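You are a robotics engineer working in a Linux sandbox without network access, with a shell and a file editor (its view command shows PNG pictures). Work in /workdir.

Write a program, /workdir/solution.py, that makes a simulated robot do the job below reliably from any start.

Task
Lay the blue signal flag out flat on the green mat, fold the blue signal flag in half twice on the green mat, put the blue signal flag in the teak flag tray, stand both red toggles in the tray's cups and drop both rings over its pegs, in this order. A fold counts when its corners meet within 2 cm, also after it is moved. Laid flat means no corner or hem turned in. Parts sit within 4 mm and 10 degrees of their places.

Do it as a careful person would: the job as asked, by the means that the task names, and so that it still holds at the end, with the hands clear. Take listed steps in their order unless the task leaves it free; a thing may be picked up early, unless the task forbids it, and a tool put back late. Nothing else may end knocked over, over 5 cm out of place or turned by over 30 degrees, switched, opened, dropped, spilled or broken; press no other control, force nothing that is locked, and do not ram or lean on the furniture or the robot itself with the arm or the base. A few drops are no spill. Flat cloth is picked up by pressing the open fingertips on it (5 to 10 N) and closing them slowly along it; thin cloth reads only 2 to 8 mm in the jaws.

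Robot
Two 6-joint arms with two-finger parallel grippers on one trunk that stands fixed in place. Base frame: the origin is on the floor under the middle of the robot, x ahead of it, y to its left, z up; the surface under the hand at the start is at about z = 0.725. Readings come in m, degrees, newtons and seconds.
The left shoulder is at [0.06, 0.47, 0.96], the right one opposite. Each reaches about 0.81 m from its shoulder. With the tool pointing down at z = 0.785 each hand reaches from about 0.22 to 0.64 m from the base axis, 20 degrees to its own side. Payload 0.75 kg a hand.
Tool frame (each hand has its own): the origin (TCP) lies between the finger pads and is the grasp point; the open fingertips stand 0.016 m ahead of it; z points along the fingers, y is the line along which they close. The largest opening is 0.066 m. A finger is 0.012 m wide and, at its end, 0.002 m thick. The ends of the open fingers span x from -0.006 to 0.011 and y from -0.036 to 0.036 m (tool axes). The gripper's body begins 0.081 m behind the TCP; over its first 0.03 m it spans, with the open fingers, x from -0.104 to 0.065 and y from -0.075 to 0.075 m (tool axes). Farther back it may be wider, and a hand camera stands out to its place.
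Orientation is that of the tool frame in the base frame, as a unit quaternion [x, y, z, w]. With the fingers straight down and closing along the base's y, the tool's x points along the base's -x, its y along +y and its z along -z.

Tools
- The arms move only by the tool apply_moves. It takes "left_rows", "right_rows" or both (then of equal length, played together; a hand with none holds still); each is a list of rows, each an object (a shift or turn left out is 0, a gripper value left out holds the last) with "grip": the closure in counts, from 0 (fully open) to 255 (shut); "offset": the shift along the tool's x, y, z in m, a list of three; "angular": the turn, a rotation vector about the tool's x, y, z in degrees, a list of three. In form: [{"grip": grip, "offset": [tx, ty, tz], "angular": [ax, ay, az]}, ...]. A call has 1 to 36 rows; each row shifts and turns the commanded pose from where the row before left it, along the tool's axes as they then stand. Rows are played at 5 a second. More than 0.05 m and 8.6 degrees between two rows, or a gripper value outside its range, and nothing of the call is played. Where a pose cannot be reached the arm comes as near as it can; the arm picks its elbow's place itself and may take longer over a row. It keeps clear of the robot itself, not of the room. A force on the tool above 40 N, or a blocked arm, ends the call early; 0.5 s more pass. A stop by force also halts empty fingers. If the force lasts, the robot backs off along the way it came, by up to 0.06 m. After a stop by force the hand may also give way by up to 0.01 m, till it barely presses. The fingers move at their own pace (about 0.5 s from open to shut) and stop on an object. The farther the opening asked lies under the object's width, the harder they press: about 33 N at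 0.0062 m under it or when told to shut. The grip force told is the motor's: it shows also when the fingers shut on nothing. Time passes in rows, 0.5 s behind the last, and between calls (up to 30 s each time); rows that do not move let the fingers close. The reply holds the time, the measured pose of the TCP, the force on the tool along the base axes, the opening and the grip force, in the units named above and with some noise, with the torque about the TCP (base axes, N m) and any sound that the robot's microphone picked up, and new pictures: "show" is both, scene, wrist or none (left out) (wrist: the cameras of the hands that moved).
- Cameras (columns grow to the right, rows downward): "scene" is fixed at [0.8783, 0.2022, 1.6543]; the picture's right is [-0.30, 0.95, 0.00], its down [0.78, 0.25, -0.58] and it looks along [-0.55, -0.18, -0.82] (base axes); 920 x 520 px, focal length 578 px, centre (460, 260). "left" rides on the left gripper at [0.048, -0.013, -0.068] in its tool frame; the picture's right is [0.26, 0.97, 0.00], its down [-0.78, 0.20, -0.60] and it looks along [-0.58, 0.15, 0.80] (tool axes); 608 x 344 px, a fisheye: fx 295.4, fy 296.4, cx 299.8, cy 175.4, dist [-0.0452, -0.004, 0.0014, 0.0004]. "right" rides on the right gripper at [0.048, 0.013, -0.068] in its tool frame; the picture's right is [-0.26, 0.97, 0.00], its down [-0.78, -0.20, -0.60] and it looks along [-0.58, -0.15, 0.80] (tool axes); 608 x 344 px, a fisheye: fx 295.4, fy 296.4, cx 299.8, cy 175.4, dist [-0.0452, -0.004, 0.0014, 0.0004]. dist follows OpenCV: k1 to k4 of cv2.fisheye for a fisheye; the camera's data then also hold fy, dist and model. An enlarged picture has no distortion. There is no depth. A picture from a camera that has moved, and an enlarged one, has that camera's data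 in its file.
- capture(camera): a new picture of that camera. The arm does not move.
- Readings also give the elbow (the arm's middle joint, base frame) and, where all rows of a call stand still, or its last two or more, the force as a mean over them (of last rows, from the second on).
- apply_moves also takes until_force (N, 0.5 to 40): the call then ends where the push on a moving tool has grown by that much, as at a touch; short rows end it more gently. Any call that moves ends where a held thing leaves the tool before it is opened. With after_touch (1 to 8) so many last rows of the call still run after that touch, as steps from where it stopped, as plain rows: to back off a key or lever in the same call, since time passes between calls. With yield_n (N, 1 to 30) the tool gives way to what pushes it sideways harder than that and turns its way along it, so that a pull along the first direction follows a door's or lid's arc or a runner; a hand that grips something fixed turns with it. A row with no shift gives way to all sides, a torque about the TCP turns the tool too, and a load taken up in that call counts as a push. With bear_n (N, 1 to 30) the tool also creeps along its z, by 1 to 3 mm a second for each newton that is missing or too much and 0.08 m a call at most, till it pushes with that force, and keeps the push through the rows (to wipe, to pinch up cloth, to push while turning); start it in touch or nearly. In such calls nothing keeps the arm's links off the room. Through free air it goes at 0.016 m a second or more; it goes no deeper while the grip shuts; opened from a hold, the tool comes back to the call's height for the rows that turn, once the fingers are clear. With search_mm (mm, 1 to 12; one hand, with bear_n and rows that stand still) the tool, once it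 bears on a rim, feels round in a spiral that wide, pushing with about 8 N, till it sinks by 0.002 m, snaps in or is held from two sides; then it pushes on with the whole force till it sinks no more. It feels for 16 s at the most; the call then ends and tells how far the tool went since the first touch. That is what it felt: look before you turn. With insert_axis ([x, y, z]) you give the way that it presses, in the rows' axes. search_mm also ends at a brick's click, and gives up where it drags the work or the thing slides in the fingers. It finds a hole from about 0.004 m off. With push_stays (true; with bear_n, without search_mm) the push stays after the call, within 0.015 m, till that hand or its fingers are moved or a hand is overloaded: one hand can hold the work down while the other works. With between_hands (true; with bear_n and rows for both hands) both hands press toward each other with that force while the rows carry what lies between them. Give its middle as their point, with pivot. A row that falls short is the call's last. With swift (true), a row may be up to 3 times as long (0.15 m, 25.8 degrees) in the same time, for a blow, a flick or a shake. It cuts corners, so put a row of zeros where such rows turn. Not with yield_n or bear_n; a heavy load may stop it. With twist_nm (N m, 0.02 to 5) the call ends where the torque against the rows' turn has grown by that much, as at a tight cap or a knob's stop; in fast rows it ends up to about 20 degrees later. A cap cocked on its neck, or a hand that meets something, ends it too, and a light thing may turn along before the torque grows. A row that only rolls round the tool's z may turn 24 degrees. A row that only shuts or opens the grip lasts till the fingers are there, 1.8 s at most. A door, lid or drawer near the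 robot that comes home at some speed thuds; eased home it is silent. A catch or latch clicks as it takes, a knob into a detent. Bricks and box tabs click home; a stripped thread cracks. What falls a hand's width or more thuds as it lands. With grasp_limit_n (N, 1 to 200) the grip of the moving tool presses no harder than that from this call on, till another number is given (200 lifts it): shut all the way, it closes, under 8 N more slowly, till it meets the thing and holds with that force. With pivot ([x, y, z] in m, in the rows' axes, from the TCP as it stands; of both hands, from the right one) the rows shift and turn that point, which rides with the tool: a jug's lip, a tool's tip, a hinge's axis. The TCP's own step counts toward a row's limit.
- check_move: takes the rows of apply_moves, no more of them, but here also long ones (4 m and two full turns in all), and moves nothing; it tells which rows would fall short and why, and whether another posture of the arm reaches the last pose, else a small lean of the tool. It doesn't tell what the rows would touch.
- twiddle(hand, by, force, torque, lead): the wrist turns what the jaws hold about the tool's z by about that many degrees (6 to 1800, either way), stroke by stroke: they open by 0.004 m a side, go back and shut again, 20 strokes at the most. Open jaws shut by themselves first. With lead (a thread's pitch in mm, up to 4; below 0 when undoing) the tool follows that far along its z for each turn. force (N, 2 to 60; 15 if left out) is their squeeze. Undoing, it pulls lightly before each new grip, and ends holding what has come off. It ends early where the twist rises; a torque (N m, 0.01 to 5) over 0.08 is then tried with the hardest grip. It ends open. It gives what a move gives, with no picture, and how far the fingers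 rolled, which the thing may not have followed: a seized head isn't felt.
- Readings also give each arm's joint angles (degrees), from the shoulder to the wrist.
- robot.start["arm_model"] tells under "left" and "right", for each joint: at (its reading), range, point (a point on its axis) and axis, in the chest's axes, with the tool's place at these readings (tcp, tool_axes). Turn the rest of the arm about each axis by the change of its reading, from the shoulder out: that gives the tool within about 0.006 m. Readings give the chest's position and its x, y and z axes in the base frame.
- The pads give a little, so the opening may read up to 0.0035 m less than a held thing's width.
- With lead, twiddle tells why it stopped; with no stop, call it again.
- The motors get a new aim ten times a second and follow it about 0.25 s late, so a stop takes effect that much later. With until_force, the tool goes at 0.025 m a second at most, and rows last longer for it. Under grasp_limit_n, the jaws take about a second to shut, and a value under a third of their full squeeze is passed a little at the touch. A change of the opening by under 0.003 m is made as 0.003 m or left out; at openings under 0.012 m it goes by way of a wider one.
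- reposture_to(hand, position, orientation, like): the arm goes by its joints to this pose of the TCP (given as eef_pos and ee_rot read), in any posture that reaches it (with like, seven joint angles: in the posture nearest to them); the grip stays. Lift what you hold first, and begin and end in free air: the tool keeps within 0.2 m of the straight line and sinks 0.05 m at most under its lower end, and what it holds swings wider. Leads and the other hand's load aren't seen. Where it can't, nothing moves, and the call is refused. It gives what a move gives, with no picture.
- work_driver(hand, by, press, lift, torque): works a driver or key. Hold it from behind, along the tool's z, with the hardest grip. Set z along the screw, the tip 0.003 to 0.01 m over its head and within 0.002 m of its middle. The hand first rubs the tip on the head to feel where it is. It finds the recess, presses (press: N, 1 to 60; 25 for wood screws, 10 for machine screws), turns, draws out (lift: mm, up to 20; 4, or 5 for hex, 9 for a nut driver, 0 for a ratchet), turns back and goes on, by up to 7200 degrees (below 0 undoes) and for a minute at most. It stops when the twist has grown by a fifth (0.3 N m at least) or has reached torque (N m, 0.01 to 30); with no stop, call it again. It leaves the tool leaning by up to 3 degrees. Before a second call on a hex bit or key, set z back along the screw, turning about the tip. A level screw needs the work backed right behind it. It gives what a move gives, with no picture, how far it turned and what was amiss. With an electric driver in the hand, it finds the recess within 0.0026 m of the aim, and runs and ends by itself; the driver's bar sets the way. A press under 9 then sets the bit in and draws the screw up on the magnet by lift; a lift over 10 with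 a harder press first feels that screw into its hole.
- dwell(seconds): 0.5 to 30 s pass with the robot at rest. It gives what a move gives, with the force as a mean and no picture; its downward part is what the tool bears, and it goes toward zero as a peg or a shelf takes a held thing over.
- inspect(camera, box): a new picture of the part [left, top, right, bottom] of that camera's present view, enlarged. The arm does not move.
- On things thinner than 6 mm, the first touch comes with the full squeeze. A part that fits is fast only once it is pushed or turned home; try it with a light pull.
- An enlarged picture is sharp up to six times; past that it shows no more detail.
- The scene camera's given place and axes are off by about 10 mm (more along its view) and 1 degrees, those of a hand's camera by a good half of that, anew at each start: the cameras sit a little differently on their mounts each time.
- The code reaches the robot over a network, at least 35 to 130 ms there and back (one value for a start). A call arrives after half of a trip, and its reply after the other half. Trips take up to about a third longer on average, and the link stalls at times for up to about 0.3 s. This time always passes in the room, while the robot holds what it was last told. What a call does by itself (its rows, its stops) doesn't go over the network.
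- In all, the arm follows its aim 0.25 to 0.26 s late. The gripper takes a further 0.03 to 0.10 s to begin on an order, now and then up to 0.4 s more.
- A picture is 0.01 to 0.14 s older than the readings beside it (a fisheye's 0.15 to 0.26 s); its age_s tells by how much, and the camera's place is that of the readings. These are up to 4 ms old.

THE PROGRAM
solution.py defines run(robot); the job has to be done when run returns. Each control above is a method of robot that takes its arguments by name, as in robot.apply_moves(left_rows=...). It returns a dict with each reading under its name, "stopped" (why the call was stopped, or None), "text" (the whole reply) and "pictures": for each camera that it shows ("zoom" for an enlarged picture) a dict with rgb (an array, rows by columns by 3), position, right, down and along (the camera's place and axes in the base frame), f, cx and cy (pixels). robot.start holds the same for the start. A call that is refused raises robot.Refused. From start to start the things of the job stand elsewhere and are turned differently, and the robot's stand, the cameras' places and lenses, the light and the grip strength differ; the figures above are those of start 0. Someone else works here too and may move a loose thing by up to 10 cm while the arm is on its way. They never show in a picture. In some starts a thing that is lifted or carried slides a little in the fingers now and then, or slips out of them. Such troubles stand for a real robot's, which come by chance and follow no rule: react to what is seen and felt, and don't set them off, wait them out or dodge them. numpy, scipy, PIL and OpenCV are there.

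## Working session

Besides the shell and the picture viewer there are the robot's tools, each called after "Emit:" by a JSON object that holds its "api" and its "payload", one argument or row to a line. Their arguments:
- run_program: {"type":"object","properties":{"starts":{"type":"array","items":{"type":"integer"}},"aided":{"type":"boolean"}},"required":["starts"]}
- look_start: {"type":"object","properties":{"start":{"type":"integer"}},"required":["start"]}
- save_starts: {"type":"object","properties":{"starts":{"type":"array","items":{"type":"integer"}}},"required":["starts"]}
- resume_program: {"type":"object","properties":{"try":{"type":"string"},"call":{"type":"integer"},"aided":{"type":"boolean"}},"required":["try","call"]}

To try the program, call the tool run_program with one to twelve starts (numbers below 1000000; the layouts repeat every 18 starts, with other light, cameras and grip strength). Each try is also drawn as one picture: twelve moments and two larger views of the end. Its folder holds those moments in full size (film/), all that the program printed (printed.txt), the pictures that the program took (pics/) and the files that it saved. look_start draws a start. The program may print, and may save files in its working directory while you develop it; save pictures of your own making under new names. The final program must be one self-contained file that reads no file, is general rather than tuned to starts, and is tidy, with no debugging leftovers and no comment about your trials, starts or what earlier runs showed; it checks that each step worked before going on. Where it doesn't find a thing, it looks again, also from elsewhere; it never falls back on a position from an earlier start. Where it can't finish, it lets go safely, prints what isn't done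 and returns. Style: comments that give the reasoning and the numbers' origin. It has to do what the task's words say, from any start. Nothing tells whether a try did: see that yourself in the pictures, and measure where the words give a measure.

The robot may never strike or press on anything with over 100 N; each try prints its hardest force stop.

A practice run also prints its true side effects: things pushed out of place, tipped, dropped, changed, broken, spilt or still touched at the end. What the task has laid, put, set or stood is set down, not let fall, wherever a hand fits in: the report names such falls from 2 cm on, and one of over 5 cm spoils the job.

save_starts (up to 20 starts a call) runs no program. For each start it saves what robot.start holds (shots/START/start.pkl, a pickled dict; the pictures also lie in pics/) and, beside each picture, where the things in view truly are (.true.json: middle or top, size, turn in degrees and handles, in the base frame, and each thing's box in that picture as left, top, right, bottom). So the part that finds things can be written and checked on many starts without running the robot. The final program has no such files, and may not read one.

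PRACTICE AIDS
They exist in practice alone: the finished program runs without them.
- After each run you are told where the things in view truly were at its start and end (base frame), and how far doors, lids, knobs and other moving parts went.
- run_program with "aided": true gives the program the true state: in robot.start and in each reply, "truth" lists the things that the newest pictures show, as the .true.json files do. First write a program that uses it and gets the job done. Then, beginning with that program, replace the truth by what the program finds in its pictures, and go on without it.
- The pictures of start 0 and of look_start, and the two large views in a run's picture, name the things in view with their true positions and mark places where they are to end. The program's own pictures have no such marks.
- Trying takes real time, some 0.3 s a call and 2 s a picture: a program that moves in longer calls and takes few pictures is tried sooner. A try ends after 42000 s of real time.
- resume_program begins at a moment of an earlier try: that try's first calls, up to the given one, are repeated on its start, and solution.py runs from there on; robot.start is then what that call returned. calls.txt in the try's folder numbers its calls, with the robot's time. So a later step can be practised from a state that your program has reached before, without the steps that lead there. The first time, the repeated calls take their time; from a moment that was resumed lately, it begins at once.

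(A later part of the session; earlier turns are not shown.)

```bash
cd /workdir; cat dev/devtools.py dev/xcommon.py dev/x13.py dev/build.py
```

```text
import pickle, os, time, traceback
np.set_printoptions(suppress=True,linewidth=200,precision=4)
_f=open("log.txt","w")
def log(*a):
    _f.write(" ".join(str(i) for i in a)+"\n"); _f.flush()
def thing(r,name): return [t for t in r.get('truth',[]) if t['name']==name]
def logflag(rig,tag=''):
    f=thing(rig.reply,'blue signal flag')
    if f: f=f[0]; log('   flag',tag,f['own_corners'],'open',f['lies_open'],'top',f['top_z'])
    return f
def logarm(rig,tag,goals=None):
    for a in goals or rig.arms:
        log(f"{tag:9s}{a.name[0]} t{rig.reply['t']:.1f} tip",tips_of(a.pose).round(4),'err',((tips_of(a.pose)-tips_of(goals[a]))*1000).round(1) if goals else '','F',a.force,'w',a.width,rig.reply[a.name+'_grasp_force'],rig.reply['stopped'] or '')
def save_cal(rig,mat,name='cal.pkl'):
    pickle.dump(dict(bal=[c.balance for c in [rig.scene]+rig.arms],fingers=[a.fingers for a in rig.arms],mat=mat.place,scene=rig.scene.mount,arms={a.name:(a.offsets,a.mount,a.command,a.grip) for a in rig.arms}),open(name,'wb'))
def load_cal(rig,name,cmd=False):
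    d=pickle.load(open(name,'rb')); rig.scene.mount=d['scene']
    for c,b in zip([rig.scene]+rig.arms,d['bal']): c.balance=b
    for a,f in zip(rig.arms,d['fingers']): a.fingers=f
    for a in rig.arms:
        a.offsets,a.mount=d['arms'][a.name][:2]
        if cmd: a.command,a.grip=d['arms'][a.name][2:]
    return Mat(*d['mat'])

_n=[0]
def snap(rig,tag,c=(0.42,0.02),half=0.26,z=TABLE):
    P=rig.scene_view.pixels(np.array([[c[0]+a*half*0.8,c[1]+b*half,z] for a in(-1,1) for b in(-1,1)]))
    v=rig.look(rig.scene,np.r_[np.maximum(P.min(0),0),np.minimum(P.max(0),[919,519])])
    keep(v,tag); return v
def keep(v,tag):
    _n[0]+=1; cv2.imwrite(f's{_n[0]:02d}_{tag}.jpg',np.clip(v.rgb[...,::-1],0,255).astype(np.uint8))
START=int(os.getcwd().split('start')[-1].split('_')[0])
V=START//18
FAKE=False
def corners(rig,off,stage=0):
    if FAKE and stage==1: return np.array([[.27,.19,TABLE],[.27,-.18,TABLE],[.57,-.18,TABLE],[.57,.19,TABLE]])
    if FAKE and stage==2: return np.array([[.425,.19,TABLE],[.425,-.18,TABLE],[.425,-.18,TABLE],[.425,.19,TABLE]])
    return np.c_[np.array(thing(rig.reply,'blue signal flag')[0]['own_corners'])[:,:2]+off,np.full(4,TABLE)]
def gaps(rig,tag):
    f=thing(rig.reply,'blue signal flag')
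    if not f: return
    f=f[0]; C=np.array(f['own_corners']); D=np.linalg.norm(C[:,None]-C,axis=2)*1000
    log('   GAPS',tag,'t',rig.reply['t'],C.tolist(),'open',f['lies_open'],'top',f['top_z'],'| 03',((C[3]-C[0])*1000).round(),'12',((C[2]-C[1])*1000).round(),'01',((C[1]-C[0])*1000).round(),'max',D.max().round())
VIEWS=[]
def pack(v): return dict(rgb=np.clip(v.rgb,0,255).astype(np.uint8),focal=v.focal,centre=v.centre,dist=v.dist,pose=v.pose)
def shot(rig,tag,c=(0.42,0.0),half=0.27):
    v=snap(rig,tag,c,half); VIEWS.append((tag,'scene',pack(v),thing(rig.reply,'blue signal flag'))); return v
def wrist(rig,arm,tag):
    v=rig.look(arm); keep(v,tag+arm.name[0]); VIEWS.append((tag,arm.name,pack(v),thing(rig.reply,'blue signal flag'))); return v
def viewpoint(arm,target,dist,yaw,lean):
    R=attitude(yaw,lean); d=R@unit([-0.36,arm.side*0.15,0.92]); return frame(R,target-d*dist-R@np.array([0.048,-arm.side*0.013,-0.068]))
def park(a): return frame(attitude(0),[0.27,a.side*0.42,0.93])
def check(paths,tag):
    for a,P in paths.items():
        q=a.joints; out=[]
        for T in P:
            q,ok=a.solve(T,q); out.append(f"{a.stretch(T):.3f}{'' if ok else '!!'}({np.degrees(q[3]):.0f},{np.degrees(q[4]):.0f},{np.degrees(q[5]):.0f})p{platform_gap(T)*1000:.0f}")
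        log('   reach',tag,a.name[0],*out)
    if len(paths)==2: log('   handgap',[round(hand_gap(A,B)*1000) for A,B in zip(*paths.values())])
def release(rig,arms,way):
    rig.hold(arms,1,jaws={a:0.02 for a in arms})
    rig.move({a:[shifted(a.pose,way*0.04+UP*0.012),shifted(a.pose,way*0.045+UP*0.07)] for a in arms},0.08)
def run(robot):
    try: run2(robot)
    finally: pickle.dump(VIEWS,open('views.pkl','wb'))
def rel(rig,tag,w,off,bar):
    """corners relative to the hands: behind the bar, across, height"""
    f=thing(rig.reply,'blue signal flag')
    if not f: return
    C=np.array(f[0]['own_corners'])+np.r_[off,0]; m=np.mean([tips_of(a.pose) for a in rig.arms],axis=0)
    a,b=[tips_of(a.pose) for a in rig.arms]; u=unit((a-b)*[1,1,0]); back=np.cross(u,UP)
    if back[0]<0: back=-back
    log(f"   REL {tag:10s} x{m[0]:.3f} h{(a[2]-TABLE)*1000:.0f},{(b[2]-TABLE)*1000:.0f} back",((C-m)@back*1000).round(),'across',((C-m)@u*1000).round(),'z',((C[:,2]-TABLE)*1000).round(),rig.reply['stopped'] or '')
def rolled(T,r):
    ax=unit(np.cross(T[:3,1],UP)); return tips_at(tips_of(T),turn(ax*(np.radians(r)-np.arcsin(T[2,1])))@T[:3,:3])
def rock(rig,rolls,F,rows=2):
    rig.run({a:a.line([rolled(a.pose,r)],[rows]) for a,r in rolls.items()},rest=1,push={a:-UP*F for a in rolls})
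def vfit(rig,arms,F):
    d={}
    for r in (1.8,-1.8):
        rock(rig,{a:r for a in arms},F)
        for a in arms: d.setdefault(a,[]).append((slope(a),tips_of(a.pose)[2]))
    v={a:(p[0][0]+p[1][0])/2-(p[0][1]-p[1][1])/0.068 for a,p in d.items()}
    log('   VFIT',[f'{a.name[0]} {np.degrees(x):.2f}' for a,x in v.items()])
    rock(rig,{a:np.degrees(x) for a,x in v.items()},F); return v
def let_up(rig,arms):
    rig.run({a:[a.joints]*2 for a in arms},push={a:-UP*1.0 for a in arms})
    rig.move({a:[shifted(a.pose,UP*0.004),shifted(a.pose,UP*0.008),shifted(a.pose,UP*0.035)] for a in arms},0.1)
def flatten(rig,mat,off,x0=0.27):
    L,R=rig.arms
    C=corners(rig,off); my=mat.place[1]
    eL=unit(C[3]-C[0]); eR=unit(C[2]-C[1]); s=0.135; F=6
    pL=C[0]+s*eL+0.012*np.cross(eL,UP); pR=C[1]+s*eR-0.02*np.cross(eR,UP)
    G={L:tips_at(pL,attitude(bearing(eL)-90,10)),R:tips_at(pR,attitude(bearing(eR)+90,10))}
    rig.move(lifted(G,0.08),0.22)
    press(rig,G,F,within=0.004)
    iL=(tips_of(L.pose)-C[0])@np.cross(eL,UP); iR=-(tips_of(R.pose)-C[1])@np.cross(eR,UP)
    def spread(W): return {L:tips_at([x0+s,my+W/2-iL,TABLE],attitude(-90,10)),R:tips_at([x0+s,my-W/2+iR,TABLE],attitude(90,10))}
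    drag(rig,spread(0.366),F); gaps(rig,'drag')
    let_up(rig,rig.arms); gaps(rig,'FLAT')
def rel(rig,tag,off):
    f=thing(rig.reply,'blue signal flag')
    if not f: return
    C=np.array(f[0]['own_corners'])+np.r_[off,0]; m=np.mean([tips_of(a.pose) for a in rig.arms],axis=0)
    a,b=[tips_of(a.pose) for a in rig.arms]; u=unit((a-b)*[1,1,0]); back=np.cross(u,UP)
    if back[0]<0: back=-back
    log(f"   REL {tag:10s} x{m[0]:.3f} h{(a[2]-TABLE)*1000:.0f},{(b[2]-TABLE)*1000:.0f} back",((C-m)@back*1000).round(),'across',((C-m)@u*1000).round(),'z',((C[:,2]-TABLE)*1000).round(),rig.reply['stopped'] or '')
def rel1(rig,tag,off,arm,way):
    f=thing(rig.reply,'blue signal flag')
    if not f: return
    f=f[0]; C=np.array(f['own_corners'])+np.r_[off,0]; m=tips_of(arm.pose); D=np.linalg.norm(C[:,None]-C,axis=2)*1000; ac=np.cross(UP,way); ac=ac if ac[0]>0 else -ac
    log(f"   REL {tag:9s} h{(m[2]-TABLE)*1000:.0f} back",((C-m)@-way*1000).round(),'across',((C-m)@ac*1000).round(),'z',((C[:,2]-TABLE)*1000).round(),'MAX',D.max().round(),'open',f['lies_open'],'top',f['top_z'],'w',arm.width,(rig.reply['stopped'] or '')[:50])
def close_up(rig,tag,p,r):
    c=rig.scene_view.pixels(np.array(p)); h=r/np.linalg.norm(p-rig.scene_view.eye)*rig.scene_view.focal[0]
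    v=rig.look(rig.scene,np.clip([c[0]-h*1.3,c[1]-h,c[0]+h*1.3,c[1]+h],0,[919,519,919,519])); keep(v,tag); VIEWS.append((tag,'scene',pack(v),thing(rig.reply,'blue signal flag')))
def swift(rig,P): return rig.run({a:a.line(p,[1]*len(p)) for a,p in P.items()},swift=True,free=False)
def fold1(rig,mat,off,lip='sweep',bias=-0.001,inset=0.016,ex=0.335,relay=None):
    L,R=rig.arms; my=mat.place[1]
    C=corners(rig,off,1); mL=(C[0]+C[3])/2; mR=(C[1]+C[2])/2; u=unit(mL-mR); way=np.cross(UP,u)
    G={L:tips_at(mL-inset*u-bias*way,attitude(bearing(-u),0)),R:tips_at(mR+inset*u-(bias+0.002)*way,attitude(bearing(u),0))}
    press(rig,G,10); pinch(rig,[L,R],10); C=corners(rig,off,1)
    for a,e in ((L,(0,3)),(R,(1,2))): log('   PINCH 1',a.name[0],'w',a.width,'d',[round(abs((C[i]-tips_of(a.pose))@way)*1000) for i in e])
    G={L:shifted(G[L],u*0.0015),R:shifted(G[R],-u*0.0015)}
    bar=Bar(G,way); sw=wrapped(180-bearing(way)); l=0.117; w=np.array([-1,0]); D=0.235; e=np.array([ex,my])
    rig.move(bar.path([(bar.middle,0.04),(bar.middle,l+0.03)]),0.1)
    t,te,he=(25,42,0.03) if lip=='high' else (25,15,0.014)
    def S(s,h): return (e-w*(D-s),h,sw,t+(te-t)*s/D)
    P=bar.path([S(0,l+0.03)]); check(P,'start'); rig.move(P,0.12,rest=3); rel(rig,'hang',off)
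    P=bar.path([S(*x) for x in [(0.09,l-0.005),(0.175,0.06),(0.21,0.04),(0.228,max(he,0.025)),(D,he)]]); check(P,'fling'); swift(rig,P); rel(rig,'L1',off)
    if relay:
        h,dr,tl=relay; back=0.10-np.sqrt(0.112**2-h**2)*0.85
        rig.move(bar.path([(e-w*back*0.45,h*0.65,sw,20),(e-w*back,h,sw,tl)]),0.1); rel(rig,'relift',off)
        rig.move(bar.path([(e-w*(back-dr),h,sw,tl),(e-w*(back*0.45-dr),h*0.62,sw,tl*0.8),(e+w*dr,0.012,sw,10)]),0.08); rel(rig,'L1b',off)
        e=e+w*(dr-0.035)
    if lip=='sweep':
        rig.move(bar.path([(e,0.02,sw,0)]),0.05,jaws={L:0.045,R:0.045},rest=1)
        rig.move(bar.path([(e+w*0.028,0.022,sw,0),(e+w*0.040,0.012,sw,0),(e+w*0.043,0.001,sw,0)]),0.05,free=False)
        rig.run({a:[a.joints]*2 for a in rig.arms},push={a:-UP*4 for a in rig.arms}); gaps(rig,'pat')
        let_up(rig,rig.arms)
    elif lip=='near':
        rig.move(bar.path([(e+w*0.035,0.012,sw,8)]),0.08); rig.hold([L,R],1,jaws={L:0.02,R:0.02}); rig.move(bar.path([(e+w*0.045,0.025,sw,5),(e+w*0.045,0.08,sw,0)]),0.1)
    else: release(rig,[L,R],at(w,0)*0.5)
    gaps(rig,'FOLD1')
def rel2(rig,tag,off,arm):
    f=thing(rig.reply,'blue signal flag')
    if not f: return
    f=f[0]; C=np.array(f['own_corners'])+np.r_[off,0]-UP*TABLE; m=tips_of(arm.pose)-UP*TABLE; D=np.linalg.norm(C[:,None]-C,axis=2)*1000
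    log(f"   REL {tag:8s} tip",(m*1000).round(),'x',(C[:,0]*1000).round(),'y',(C[:,1]*1000).round(),'z',(C[:,2]*1000).round(),'MAX',D.max().round(),'open',f['lies_open'],'top',f['top_z'],'w',arm.width,(rig.reply['stopped'] or '')[:50])
def scoop(rig,arm,T,w,F,dip):
    press(rig,{arm:rolled(T,np.degrees(dip/w))},F,opening=w,clear=0.012)
    st=[[x] for x in np.arange(w,0.0115,-0.0045)]
    stroke(rig,[arm],st+[[0,0]],F,{arm:dip/w})
def wipe(rig,arm,p,way,F=4,roll=2.0,lean=10):
    R=attitude(bearing(way)+90,lean); T=rolled(tips_at(p,R),-roll); T=resting(T)
    rig.move({arm:shifted(T,UP*0.03)},0.15,jaws={arm:0.004}); rig.move({arm:shifted(T,UP*0.001)},0.05,free=False); bear(rig,{arm:F})
    G=rolled(shifted(arm.pose,way*0.031),-roll); rig.run({arm:arm.line([G],[6])},push={arm:-UP*F},jaws={arm:JAW},rest=1)
    log('   wipe slope',np.degrees(slope(arm)).round(1),'z',((tips_of(arm.pose)[2]-TABLE)*1000).round(1),arm.force[2],rig.reply['stopped'] or '')
    rig.run({arm:[arm.joints]},push={arm:-UP*1.0}); rig.move({arm:[shifted(arm.pose,UP*0.006),shifted(arm.pose,UP*0.03)]},0.12)
def run2(robot):
    rig=Rig(robot); L,R=rig.arms
    mat=load_cal(rig,f'/workdir/runs/010_start{START}/cal.pkl'); rig.scene_view=View(robot.start['pictures']['scene'],rig.scene)
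    off=mat.place[:2]-thing(robot.start,'green mat')[0]['top'][:2]; my=mat.place[1]
    a,along,lean,F,dip,hend,diag=[(18,25,10,10,.4,8,0),(25,25,0,14,.7,20,1),(18,45,0,10,.7,8,1),(25,45,10,14,.4,20,0),(18,60,10,14,.7,20,1),(25,60,0,10,.4,8,0),
        (22,35,0,14,.4,8,0),(22,35,10,10,.7,20,1),(15,45,10,14,.7,8,0),(22,50,10,10,.5,5,1),(28,20,10,10,.5,5,0),(20,40,5,18,.6,14,1)][V%12]
    log('mode',a,along,lean,F,dip,hend,diag); a/=1000; along/=1000; hend/=1000
    flatten(rig,mat,off); 
    rig.move({a_:shifted(a_.pose,UP*0.14+[0,a_.side*0.08,0]) for a_ in rig.arms},0.22); shot(rig,'flat'); wrist(rig,L,'flat'); wrist(rig,R,'flat')
    fold1(rig,mat,off,'near',relay=[(0.085,0.04,30),(0.10,0.04,30),(0.095,0.045,15)][V%3])
    rig.move({R:viewpoint(R,at((0.37,-0.12),TABLE),0.22,100,10),L:viewpoint(L,at((0.37,0.185),TABLE),0.15,0,5)},0.22); shot(rig,'fold1'); wrist(rig,L,'fold1'); wrist(rig,R,'fold1')
    C=corners(rig,off,2); mL=(C[0]+C[3])/2; mR=(C[1]+C[2])/2; u=unit(mL-mR); a0=np.cross(u,UP)
    corner=u*(C[0]@u)+a0*(mL@a0)+UP*TABLE; w=a+0.008
    rig.move({R:viewpoint(R,at((0.38,0.06),0.76),0.30,90,40),L:tips_at(corner-a0*along-u*0.01+UP*0.06,attitude(bearing(a0),lean))},0.22)
    for attempt in range(3):
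        p=corner-a0*along-u*(a-w/2); T=tips_at(p,attitude(bearing(a0),lean))
        scoop(rig,L,T,w,F,-(dip+0.2*attempt)/1000); rel2(rig,'shut',off,L); wrist(rig,L,'shut')
        rig.move({L:shifted(T,UP*0.05-u*0.012)},0.08); rel2(rig,'up',off,L); wrist(rig,L,'up'); wrist(rig,R,'up')
        C=np.array(thing(rig.reply,'blue signal flag')[0]['own_corners'])
        if FAKE or min(C[0,2],C[3,2])>TABLE+0.04: break
        rig.move({L:shifted(T,UP*0.006)},0.08); rig.hold([L],2,jaws={L:w+0.015}); rig.move({L:shifted(T,UP*0.05)},0.1); rel2(rig,'retry',off,L)
        C=corners(rig,off,2); corner=u*(C[0]@u)+a0*(C[0]@a0)+UP*TABLE; a+=0.004; w=a+0.008
    r=0.180-a; yo=-0.015; X=p[0]; R0=attitude(0,10); Y=np.array([0,1.,0])
    def P(y,h,tilt=0): return tips_at([X,y,TABLE+h],turn([np.radians(tilt),0,0])@R0)
    rig.move({L:P(0.20,r+0.02)},0.1)
    C=corners(rig,off,2); s=np.clip(yo-(C[1][1]+C[2][1])/2,0,0.12)
    rig.move({L:P(0.20+s,r+0.02)},0.1); rel2(rig,'dragged',off,L)
    def target():
        C=corners(rig,off,2); c=(C[1]+C[2])/2
        return np.array([X,yo]) if FAKE else np.array([c[0]-along+0.003,c[1]])
    yf=target()[1]+0.177; X=target()[0]; k=0.87
    def arc(deg): b=np.radians(deg); q=r*(1-(1-k)*np.sin(2*b)); return P(yf-q*np.sin(b),q*np.cos(b)+0.012,10*np.sin(2*b))
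    rig.move({L:arc(0)},0.1); rel2(rig,'apex',off,L); wrist(rig,R,'apex'); wrist(rig,L,'apex'); shot(rig,'apex')
    check({L:[arc(d) for d in (25,50,72)]},'arc')
    rig.move({L:[arc(25),arc(50),arc(72)]},0.08); rel2(rig,'72',off,L); wrist(rig,L,'72'); wrist(rig,R,'72')
    X,y=target(); y=y+a+0.004+0.3*hend
    check({L:[P(y,hend)]},'end'); rig.move({L:[P(y+0.008,hend+0.015),P(y,hend)]},0.05); rig.settle({L:P(y,hend)},0.002,2); rel2(rig,'laid',off,L); wrist(rig,L,'laid'); wrist(rig,R,'laid')
    rig.hold([L],3,jaws={L:0.055}); rel2(rig,'open',off,L); rig.move({L:[P(y-0.02,0.012,-3),P(y-0.055,0.008,-10),P(y-0.055,0.05,-10)]},0.06); rel2(rig,'brushed',off,L)
    rig.move({L:viewpoint(L,at((X+0.01,y),TABLE),0.16,0,10),R:viewpoint(R,at((0.38,0.0),0.73),0.25,90,40)},0.2); wrist(rig,L,'brushed'); wrist(rig,R,'brushed')
    C=corners(rig,off,2); c=(C[1]+C[2])/2 if not FAKE else at((0.40,yo),TABLE)
    tracks=[(c+[-0.08,0.055,0],-Y),(c+[-0.045,0.055,0],-Y),(c+[-0.012,0.055,0],-Y)] if not diag else [(c+[-0.06,0.055,0],-Y),(c+[-0.04,0.045,0],heading(-50))]
    for i,(q,way) in enumerate(tracks): wipe(rig,L,q,way); rel2(rig,f'wipe{i}',off,L)
    rig.move({L:viewpoint(L,at((X+0.01,y),TABLE),0.16,0,10)},0.2); rel2(rig,'FOLD2',off,L); wrist(rig,L,'fold2'); wrist(rig,R,'fold2')
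    piv=c+[-0.05,0.04,0]
    rig.move({R:park(R),L:tips_at(piv+UP*0.06,attitude(80,0))},0.22)
    press(rig,{L:tips_at(piv,attitude(80,0))},5,clear=0.012,within=0.003)
    for yaw in (-10,-100): drag(rig,{L:tips_at(piv,attitude(yaw,0))},5)
    let_up(rig,[L]); rig.move({L:frame(attitude(-60,10),[0.36,0.3,0.9])},0.22); rel2(rig,'TURNED',off,L)
    v=shot(rig,'turned'); pl=Plan(v,piv-Y*0.05,np.array([0.12,0.16]),TABLE+0.008,0.002); b=pl.points[opened(is_blue(smooth(pl.rgb)),1)]
    b=b[np.abs(b[:,0]-piv[0]-0.015)<0.03]; ye=np.percentile(b[:,1],0.5) if len(b) else piv[1]-0.13; log('fold edge',ye-piv[1])
    a3=[0.025,0.035][V%2]; w=a3+0.012; q=at((piv[0]+0.015,ye+a3-w/2),TABLE); G={R:tips_at(q,attitude(0,10))}
    rig.move({R:shifted(G[R],UP*0.06)},0.22); press(rig,G,5,opening=w,clear=0.02,within=0.002); stroke(rig,[R],[[w],[w-0.012,w-0.024,0,0]],5,{R:0.0007/w}); rig.hold([R],1); rel2(rig,'shut3',off,R); wrist(rig,R,'shut3')
    tc=at(np.array((0.408,-0.359))+off,0.731); ty=24; A=heading(ty); Lf=heading(ty+90); bar=Bar(G,-Y)
    rim=tc+0.122*Lf; end=rim-0.195*Lf; h=0.055
    B=bar.path([(q,0.025,0,10),(rim+0.035*Lf,h,ty-8,25),(rim-0.06*Lf,h,ty,20),(end,0.04,ty,5),(end,0.018,ty,5)]); check(B,'carry'); rig.move(B,0.08); rel2(rig,'in',off,R)
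    rig.hold([R],2,jaws={R:0.03}); rig.move({R:[shifted(R.pose,UP*0.05),viewpoint(R,tc,0.25,ty,10)]},0.12); rel2(rig,'TRAY',off,R); wrist(rig,R,'tray')
"""build.py [experiment.py]: solution.py = src/*.py (+ dev helpers + experiment)"""
import sys,glob
s='\n\n'.join(open(f).read() for f in sorted(glob.glob('/workdir/src/*.py')))
open('/workdir/dev/sol.py','w').write(s)
if len(sys.argv)>1: s+='\n\n'+open('/workdir/dev/devtools.py').read()+'\n\n'+'\n\n'.join(open(f).read() for f in sys.argv[1:])
open('/workdir/solution.py','w').write(s)
compile(s,'solution.py','exec')
```

```bash
cd /workdir; for s in 180 54 0 90; do echo == $s; grep -E "mode|REL|FOLD1" runs/016_start$s/log.txt | cut -c1-190; done; ls runs/016_start180; head -5 runs/016_start180/calls.txt; wc -l runs/016_start180/calls.txt
```

```text
== 180
mode 28 20 10 10 0.5 5 0
   REL hang       x0.571 h150,151 back [-11. -14.  14.  30.] across [ 183. -176. -191.  166.] z [39. 44. 57. 54.] 
   REL L1         x0.337 h16,17 back [103. 100.  92.  95.] across [ 189. -191. -192.  184.] z [ 3.  0.  0. 11.] 
   REL relift     x0.392 h100,102 back [30. 21. 23. 42.] across [ 188. -191. -191.  174.] z [ 2.  0. 11. 11.] 
   REL L1b        x0.297 h12,14 back [100.  92.  86.  87.] across [ 188. -192. -191.  179.] z [ 3.  0.  1. 20.] 
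   GAPS FOLD1 t 44.9 [[0.386, 0.184, 0.728], [0.397, -0.195, 0.725], [0.388, -0.196, 0.729], [0.374, 0.174, 0.745]] open 0.43 top 0.745 | 03 [-12. -10.  17.] 12 [-9. -1.  4.] 01 [  11. -379.
   REL shut     tip [360. 176.   1.] x [376. 407. 398. 373.] y [ 196. -168. -169.  180.] z [ 7.  0.  3. 17.] MAX 366.0 open 0.41 top 0.747 w 0.0032 
   REL up       tip [364. 165.  47.] x [376. 414. 403. 377.] y [ 183. -161. -164.  165.] z [58.  0.  1. 63.] MAX 353.0 open 0.39 top 0.788 w 0.0019 
   REL dragged  tip [367. 237. 173.] x [379. 410. 399. 380.] y [256. -15. -16. 237.] z [184.   0.   0. 190.] MAX 329.0 open 0.3 top 0.915 w 0.0019 
   REL apex     tip [387. 165. 165.] x [397. 410. 399. 400.] y [185. -11. -12. 164.] z [176.   0.   0. 181.] MAX 264.0 open 0.23 top 0.915 w 0.0019 
   REL 72       tip [391.  27.  53.] x [401. 410. 398. 402.] y [ 45. -11. -13.  23.] z [67.  0.  0. 70.] MAX 89.0 open 0.22 top 0.795 w 0.0019 
   REL laid     tip [387.  21.   7.] x [403. 406. 395. 399.] y [ 38. -13. -15.  22.] z [17.  0.  0. 24.] MAX 56.0 open 0.21 top 0.749 w 0.0019 
   REL open     tip [388.  19.   6.] x [406. 406. 395. 402.] y [ 21. -13. -15.   7.] z [27.  0.  0. 18.] MAX 46.0 open 0.22 top 0.752 w 0.0548 
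   REL brushed  tip [383. -29.  37.] x [404. 403. 392. 399.] y [ -9. -38. -39. -24.] z [27.  0.  0. 11.] MAX 42.0 open 0.22 top 0.752 w 0.0548 
   REL wipe0    tip [311.  -4.  34.] x [403. 401. 389. 398.] y [ -9. -38. -38. -23.] z [27.  0.  0. 12.] MAX 42.0 open 0.22 top 0.752 w 0.0656 
   REL wipe1    tip [352. -11.  40.] x [404. 400. 389. 396.] y [ -9. -38. -39. -25.] z [26.  0.  0. 11.] MAX 42.0 open 0.22 top 0.751 w 0.0656 
   REL wipe2    tip [389. -13.  41.] x [403. 400. 389. 396.] y [-12. -38. -39. -25.] z [25.  0.  0. 11.] MAX 39.0 open 0.22 top 0.75 w 0.0656 
   REL FOLD2    tip [380.   7.  65.] x [403. 400. 389. 396.] y [-12. -38. -39. -25.] z [25.  0.  0. 11.] MAX 39.0 open 0.22 top 0.75 w 0.0656 
   REL TURNED   tip [361. 295. 160.] x [288. 289. 300. 293.] y [19. 42. 43. 30.] z [25.  0.  0.  8.] MAX 37.0 open 0.22 top 0.75 w 0.0656 
   REL shut3    tip [ 364. -131.    2.] x [282. 284. 295. 288.] y [-2. 21. 22.  8.] z [24.  0.  0.  8.] MAX 36.0 open 0.19 top 0.758 w 0.0022 
   REL in       tip [ 440. -419.   16.] x [319. 310. 320. 321.] y [-325. -304. -299. -314.] z [30.  6.  6. 14.] MAX 35.0 open 0.2 top 0.761 w 0.0022 
   REL TRAY     tip [ 344. -363.  143.] x [319. 310. 320. 321.] y [-325. -304. -299. -315.] z [30.  6.  6. 15.] MAX 35.0 open 0.2 top 0.755 w 0.03 
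== 54
mode 25 45 10 14 0.4 20 0
   REL hang       x0.572 h152,153 back [ -2. -12.  21.  28.] across [ 187. -176. -190.  165.] z [53. 50. 54. 53.] 
   REL L1         x0.338 h17,15 back [ 89.  91. 100.  98.] across [ 191. -189. -190.  186.] z [ 4.  0.  0. 11.] 
   REL relift     x0.372 h85,85 back [38. 32. 46. 54.] across [ 189. -191. -190.  183.] z [2. 0. 0. 8.] 
   REL L1b        x0.297 h15,14 back [79. 75. 87. 87.] across [ 189. -190. -190.  186.] z [ 4.  0.  0. 11.] 
   GAPS FOLD1 t 44.0 [[0.373, 0.195, 0.727], [0.369, -0.184, 0.725], [0.382, -0.182, 0.725], [0.381, 0.191, 0.738]] open 0.4 top 0.752 | 03 [ 8. -4. 11.] 12 [13.  2.  0.] 01 [  -4. -379.   -
   REL shut     tip [331. 191.   1.] x [363. 380. 393. 370.] y [ 208. -154. -153.  211.] z [18.  0.  0. 26.] MAX 366.0 open 0.39 top 0.752 w 0.0019 
   REL up       tip [334. 180.  48.] x [366. 382. 394. 380.] y [ 205. -148. -147.  182.] z [54.  0.  0. 64.] MAX 357.0 open 0.37 top 0.789 w 0.0019 
   REL dragged  tip [337. 230. 177.] x [369. 373. 385. 384.] y [257. -13. -13. 233.] z [182.   0.   0. 195.] MAX 326.0 open 0.29 top 0.92 w 0.0019 
   REL apex     tip [338. 165. 167.] x [369. 373. 385. 383.] y [191.  -7.  -7. 171.] z [175.   0.   0. 185.] MAX 265.0 open 0.21 top 0.92 w 0.0019 
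   REL 72       tip [335.  26.  56.] x [366. 373. 384. 379.] y [28. -8. -8. 11.] z [77.  0.  0. 72.] MAX 87.0 open 0.2 top 0.802 w 0.0019 
   REL laid     tip [339.  22.  23.] x [369. 375. 385. 383.] y [32. -6. -7. 18.] z [45.  0.  0. 44.] MAX 62.0 open 0.2 top 0.77 w 0.0019 
   REL open     tip [338.  23.  22.] x [372. 375. 385. 379.] y [ -4.  -7.  -7. -18.] z [28.  0.  0.  0.] MAX 32.0 open 0.21 top 0.754 w 0.0548 
   REL brushed  tip [337. -29.  45.] x [369. 375. 385. 379.] y [-15.  -7.  -7. -18.] z [2. 0. 0. 0.] MAX 18.0 open 0.21 top 0.75 w 0.0548 
   REL wipe0    tip [300.  22.  29.] x [366. 372. 382. 376.] y [-14.  -6.  -7. -17.] z [1. 0. 0. 0.] MAX 17.0 open 0.21 top 0.746 w 0.0659 
   REL wipe1    tip [335.  24.  33.] x [366. 372. 382. 377.] y [-11.  -4.  -5. -14.] z [2. 0. 0. 0.] MAX 17.0 open 0.21 top 0.746 w 0.0659 
   REL wipe2    tip [372.  18.  45.] x [366. 372. 382. 377.] y [-11.  -4.  -5. -14.] z [2. 0. 0. 0.] MAX 17.0 open 0.21 top 0.746 w 0.0655 
   REL FOLD2    tip [327.  16.  62.] x [366. 372. 382. 377.] y [-11.  -4.  -5. -14.] z [2. 0. 0. 0.] MAX 17.0 open 0.21 top 0.746 w 0.0655 
   REL TURNED   tip [360. 297. 158.] x [291. 286. 275. 280.] y [75. 68. 69. 77.] z [0. 0. 0. 0.] MAX 17.0 open 0.21 top 0.745 w 0.0655 
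   REL shut3    tip [347. -99.   2.] x [277. 275. 264. 269.] y [53. 46. 46. 55.] z [1. 0. 0. 0.] MAX 15.0 open 0.18 top 0.745 w 0.0048 
   REL in       tip [ 445. -417.   18.] x [318. 320. 309. 311.] y [-304. -311. -317. -306.] z [8. 6. 6. 6.] MAX 16.0 open 0.19 top 0.759 w 0.0022 
   REL TRAY     tip [ 346. -364.  144.] x [318. 320. 309. 310.] y [-304. -311. -317. -306.] z [8. 6. 6. 6.] MAX 16.0 open 0.2 top 0.754 w 0.0303 
== 0
mode 18 25 10 10 0.4 8 0
   REL hang       x0.572 h150,153 back [-13. -15.  25.  35.] across [ 182. -173. -189.  167.] z [38. 40. 59. 55.] 
   REL L1         x0.337 h16,15 back [103. 105.  94.  93.] across [ 191. -188. -190.  185.] z [ 3.  0.  0. 11.] 
   REL relift     x0.373 h85,84 back [52. 49. 36. 49.] across [ 191. -189. -190.  184.] z [0. 0. 1. 8.] 
   REL L1b        x0.297 h14,16 back [94. 95. 83. 87.] across [ 190. -189. -189.  183.] z [ 3.  0.  0. 11.] 
   GAPS FOLD1 t 41.0 [[0.392, 0.199, 0.729], [0.388, -0.18, 0.725], [0.375, -0.181, 0.725], [0.383, 0.191, 0.74]] open 0.41 top 0.745 | 03 [-9. -8. 11.] 12 [-13.  -1.   0.] 01 [  -4. -379.  
   REL shut     tip [364. 198.   1.] x [384. 405. 391. 375.] y [ 213. -156. -157.  200.] z [12.  0.  0. 18.] MAX 370.0 open 0.4 top 0.751 w 0.0015 
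   REL up       tip [365. 187.  45.] x [381. 405. 392. 375.] y [ 220. -155. -156.  188.] z [10.  0.  0. 62.] MAX 376.0 open 0.39 top 0.787 w 0.0015 
   REL retry    tip [366. 198.  46.] x [381. 405. 392. 387.] y [ 220. -155. -156.  206.] z [11.  0.  0. 15.] MAX 376.0 open 0.39 top 0.749 w 0.0414 
   REL shut     tip [357. 213.   2.] x [369. 411. 394. 378.] y [ 227. -136. -139.  218.] z [15.  0.  0. 22.] MAX 367.0 open 0.39 top 0.751 w 0.0029 
   REL up       tip [356. 204.  49.] x [369. 411. 394. 379.] y [ 236. -130. -134.  200.] z [14.  0.  0. 67.] MAX 371.0 open 0.39 top 0.792 w 0.0017 
   REL retry    tip [356. 214.  48.] x [371. 411. 394. 384.] y [ 236. -130. -134.  224.] z [13.  0.  0. 16.] MAX 371.0 open 0.39 top 0.747 w 0.0448 
   REL shut     tip [348. 229.   1.] x [365. 413. 395. 379.] y [ 245. -109. -114.  239.] z [18.  0.  0. 19.] MAX 361.0 open 0.38 top 0.747 w 0.0029 
   REL up       tip [346. 218.  49.] x [362. 416. 397. 379.] y [ 240. -104. -109.  216.] z [57.  0.  0. 66.] MAX 355.0 open 0.38 top 0.791 w 0.0015 
   REL dragged  tip [347. 226. 175.] x [360. 412. 393. 381.] y [248. -15. -19. 226.] z [184.   0.   0. 190.] MAX 326.0 open 0.3 top 0.916 w 0.0015 
   REL apex     tip [381. 163. 166.] x [396. 407. 388. 413.] y [184. -18. -21. 151.] z [178.   0.   0. 179.] MAX 272.0 open 0.23 top 0.919 w 0.0015 
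   REL 72       tip [382.  22.  54.] x [393. 407. 387. 398.] y [ 32. -19. -22.  -1.] z [77.  0.  0. 44.] MAX 94.0 open 0.22 top 0.802 w 0.0015 
   REL laid     tip [376.  11.  10.] x [384. 405. 385. 385.] y [  5. -19. -22.  -0.] z [32.  0.  0.  2.] MAX 45.0 open 0.21 top 0.757 w 0.0015 
   REL open     tip [377.  10.  10.] x [388. 405. 385. 389.] y [ -4. -19. -22.  -4.] z [27.  0.  0.  1.] MAX 35.0 open 0.21 top 0.756 w 0.0545 
   REL brushed  tip [373. -38.  38.] x [386. 401. 382. 388.] y [-23. -33. -35. -18.] z [22.  0.  0.  1.] MAX 28.0 open 0.22 top 0.753 w 0.0545 
   REL wipe0    tip [307.  -2.  28.] x [384. 398. 378. 386.] y [-21. -31. -33. -18.] z [20.  0.  0.  1.] MAX 26.0 open 0.21 top 0.751 w 0.0659 
   REL wipe1    tip [350.  -9.  35.] x [390. 400. 380. 387.] y [-47. -53. -56. -40.] z [20.  0.  0.  1.] MAX 24.0 open 0.22 top 0.752 w 0.0659 
   REL wipe2    tip [376.  -9.  34.] x [391. 399. 379. 387.] y [-46. -51. -54. -39.] z [18.  0.  0.  1.] MAX 23.0 open 0.22 top 0.751 w 0.0659 
   REL FOLD2    tip [367.   0.  62.] x [391. 399. 379. 387.] y [-46. -51. -54. -39.] z [18.  0.  0.  1.] MAX 23.0 open 0.22 top 0.751 w 0.0659 
   REL TURNED   tip [359. 297. 161.] x [279. 269. 289. 283.] y [65. 69. 74. 58.] z [17.  0.  0.  1.] MAX 22.0 open 0.22 top 0.749 w 0.0659 
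   REL shut3    tip [358. -92.   3.] x [270. 264. 283. 278.] y [45. 50. 57. 41.] z [18.  0.  0.  1.] MAX 25.0 open 0.2 top 0.751 w 0.0019 
   REL in       tip [ 441. -416.   14.] x [298. 299. 312. 294.] y [-328. -318. -308. -323.] z [13.  6.  6.  6.] MAX 25.0 open 0.21 top 0.759 w 0.0019 
   REL TRAY     tip [ 340. -365.  141.] x [298. 299. 313. 295.] y [-329. -318. -308. -323.] z [13.  6.  6.  6.] MAX 27.0 open 0.21 top 0.751 w 0.0298 
== 90
mode 25 60 0 10 0.4 8 0
   REL hang       x0.571 h153,154 back [-10.  -4.  32.  34.] across [ 183. -173. -191.  163.] z [55. 52. 59. 56.] 
   REL L1         x0.338 h17,14 back [89. 88. 98. 97.] across [ 189. -189. -191.  185.] z [ 3.  0.  0. 11.] 
   REL relift     x0.384 h93,92 back [21. 10. 36. 58.] across [ 189. -185. -190.  170.] z [ 2.  0.  0. 11.] 
   REL L1b        x0.293 h17,14 back [83. 79. 92. 97.] across [ 189. -189. -190.  183.] z [ 4.  0.  0. 11.] 
   GAPS FOLD1 t 43.0 [[0.371, 0.195, 0.727], [0.368, -0.182, 0.725], [0.383, -0.183, 0.725], [0.383, 0.19, 0.738]] open 0.41 top 0.746 | 03 [12. -5. 11.] 12 [15. -1.  0.] 01 [  -3. -377.   -
   REL shut     tip [324. 188.  -0.] x [367. 371. 382. 381.] y [ 205. -160. -161.  207.] z [23.  0.  0. 20.] MAX 369.0 open 0.39 top 0.748 w 0.001 
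   REL up       tip [321. 178.  48.] x [365. 372. 384. 383.] y [ 212. -158. -158.  175.] z [21.  0.  0. 68.] MAX 371.0 open 0.4 top 0.793 w 0.001 
   REL retry    tip [321. 189.  47.] x [367. 372. 384. 381.] y [ 212. -158. -158.  212.] z [20.  0.  0. 17.] MAX 371.0 open 0.4 top 0.745 w 0.048 
   REL shut     tip [307. 200.  -0.] x [359. 372. 383. 370.] y [ 229. -136. -137.  232.] z [24.  0.  0. 24.] MAX 370.0 open 0.4 top 0.749 w 0.0019 
   REL up       tip [307. 190.  50.] x [360. 374. 384. 377.] y [ 220. -133. -134.  210.] z [63.  0.  0. 70.] MAX 360.0 open 0.38 top 0.803 w 0.0016 
   REL dragged  tip [305. 215. 170.] x [351. 386. 396. 371.] y [256. -23. -24. 238.] z [183.   0.   0. 199.] MAX 338.0 open 0.29 top 0.924 w 0.0016 
   REL apex     tip [334. 154. 163.] x [388. 387. 396. 399.] y [175. -18. -19. 177.] z [187.   0.   0. 190.] MAX 273.0 open 0.22 top 0.915 w 0.0016 
   REL 72       tip [335.  17.  55.] x [391. 387. 396. 404.] y [ 15. -18. -20.   3.] z [85.  0.  0. 82.] MAX 92.0 open 0.21 top 0.81 w 0.0016 
   REL laid     tip [336.  15.   8.] x [353. 387. 397. 398.] y [ 46. -18. -20. -10.] z [50.  0.  0. 38.] MAX 94.0 open 0.21 top 0.775 w 0.0016 
   REL open     tip [335.  12.   7.] x [364. 387. 397. 403.] y [ 72. -18. -20. -29.] z [19.  0.  0. 14.] MAX 108.0 open 0.21 top 0.768 w 0.0547 
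   REL brushed  tip [331. -34.  41.] x [363. 386. 396. 404.] y [ 61. -28. -30. -40.] z [19.  0.  0. 10.] MAX 109.0 open 0.21 top 0.767 w 0.0547 
   REL wipe0    tip [307.  -4.  35.] x [359. 388. 398. 409.] y [ 31. -49. -51. -61.] z [29.  0.  1.  6.] MAX 107.0 open 0.22 top 0.754 w 0.0659 
   REL wipe1    tip [347.  -4.  30.] x [338. 385. 395. 407.] y [  3. -56. -58. -67.] z [26.  0.  1.  4.] MAX 101.0 open 0.22 top 0.755 w 0.0659 
   REL wipe2    tip [378.  -1.  35.] x [357. 384. 394. 406.] y [-41. -58. -60. -70.] z [49.  0.  1.  7.] MAX 71.0 open 0.22 top 0.774 w 0.0659 
   REL FOLD2    tip [327.   2.  64.] x [357. 384. 394. 406.] y [-41. -58. -60. -70.] z [49.  0.  1.  7.] MAX 71.0 open 0.22 top 0.774 w 0.0659 
   REL TURNED   tip [361. 294. 162.] x [319. 291. 281. 270.] y [62. 84. 86. 96.] z [50.  0.  1.  5.] MAX 75.0 open 0.22 top 0.775 w 0.0659 
   REL shut3    tip [357. -67.   3.] x [328. 272. 261. 248.] y [11. 49. 49. 58.] z [37.  0.  1.  2.] MAX 99.0 open 0.19 top 0.762 w 0.0029 
   REL in       tip [ 441. -417.   15.] x [369. 324. 313. 300.] y [-347. -327. -330. -325.] z [54.  6.  7. 13.] MAX 83.0 open 0.19 top 0.779 w 0.0019 
   REL TRAY     tip [ 342. -366.  142.] x [370. 324. 313. 300.] y [-347. -327. -330. -325.] z [54.  6.  7. 13.] MAX 84.0 open 0.19 top 0.779 w 0.0298 
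calls.txt
film
film.png
log.txt
pics
printed.txt
s01_flat.jpg
s02_flatl.jpg
s03_flatr.jpg
s04_fold1.jpg
s05_fold1l.jpg
s06_fold1r.jpg
s07_shutl.jpg
s08_upl.jpg
s09_upr.jpg
s10_apexr.jpg
s11_apexl.jpg
s12_apex.jpg
s13_72l.jpg
s14_72r.jpg
s15_laidl.jpg
s16_laidr.jpg
s17_brushedl.jpg
s18_brushedr.jpg
s19_fold2l.jpg
s20_fold2r.jpg
s21_turned.jpg
s22_shut3r.jpg
s23_trayr.jpg
solution.py
views.pkl
1 3.5 s apply_moves
2 4.5 s apply_moves
3 5.7 s apply_moves
4 6.4 s apply_moves
5 7.2 s apply_moves
129 runs/016_start180/calls.txt
```

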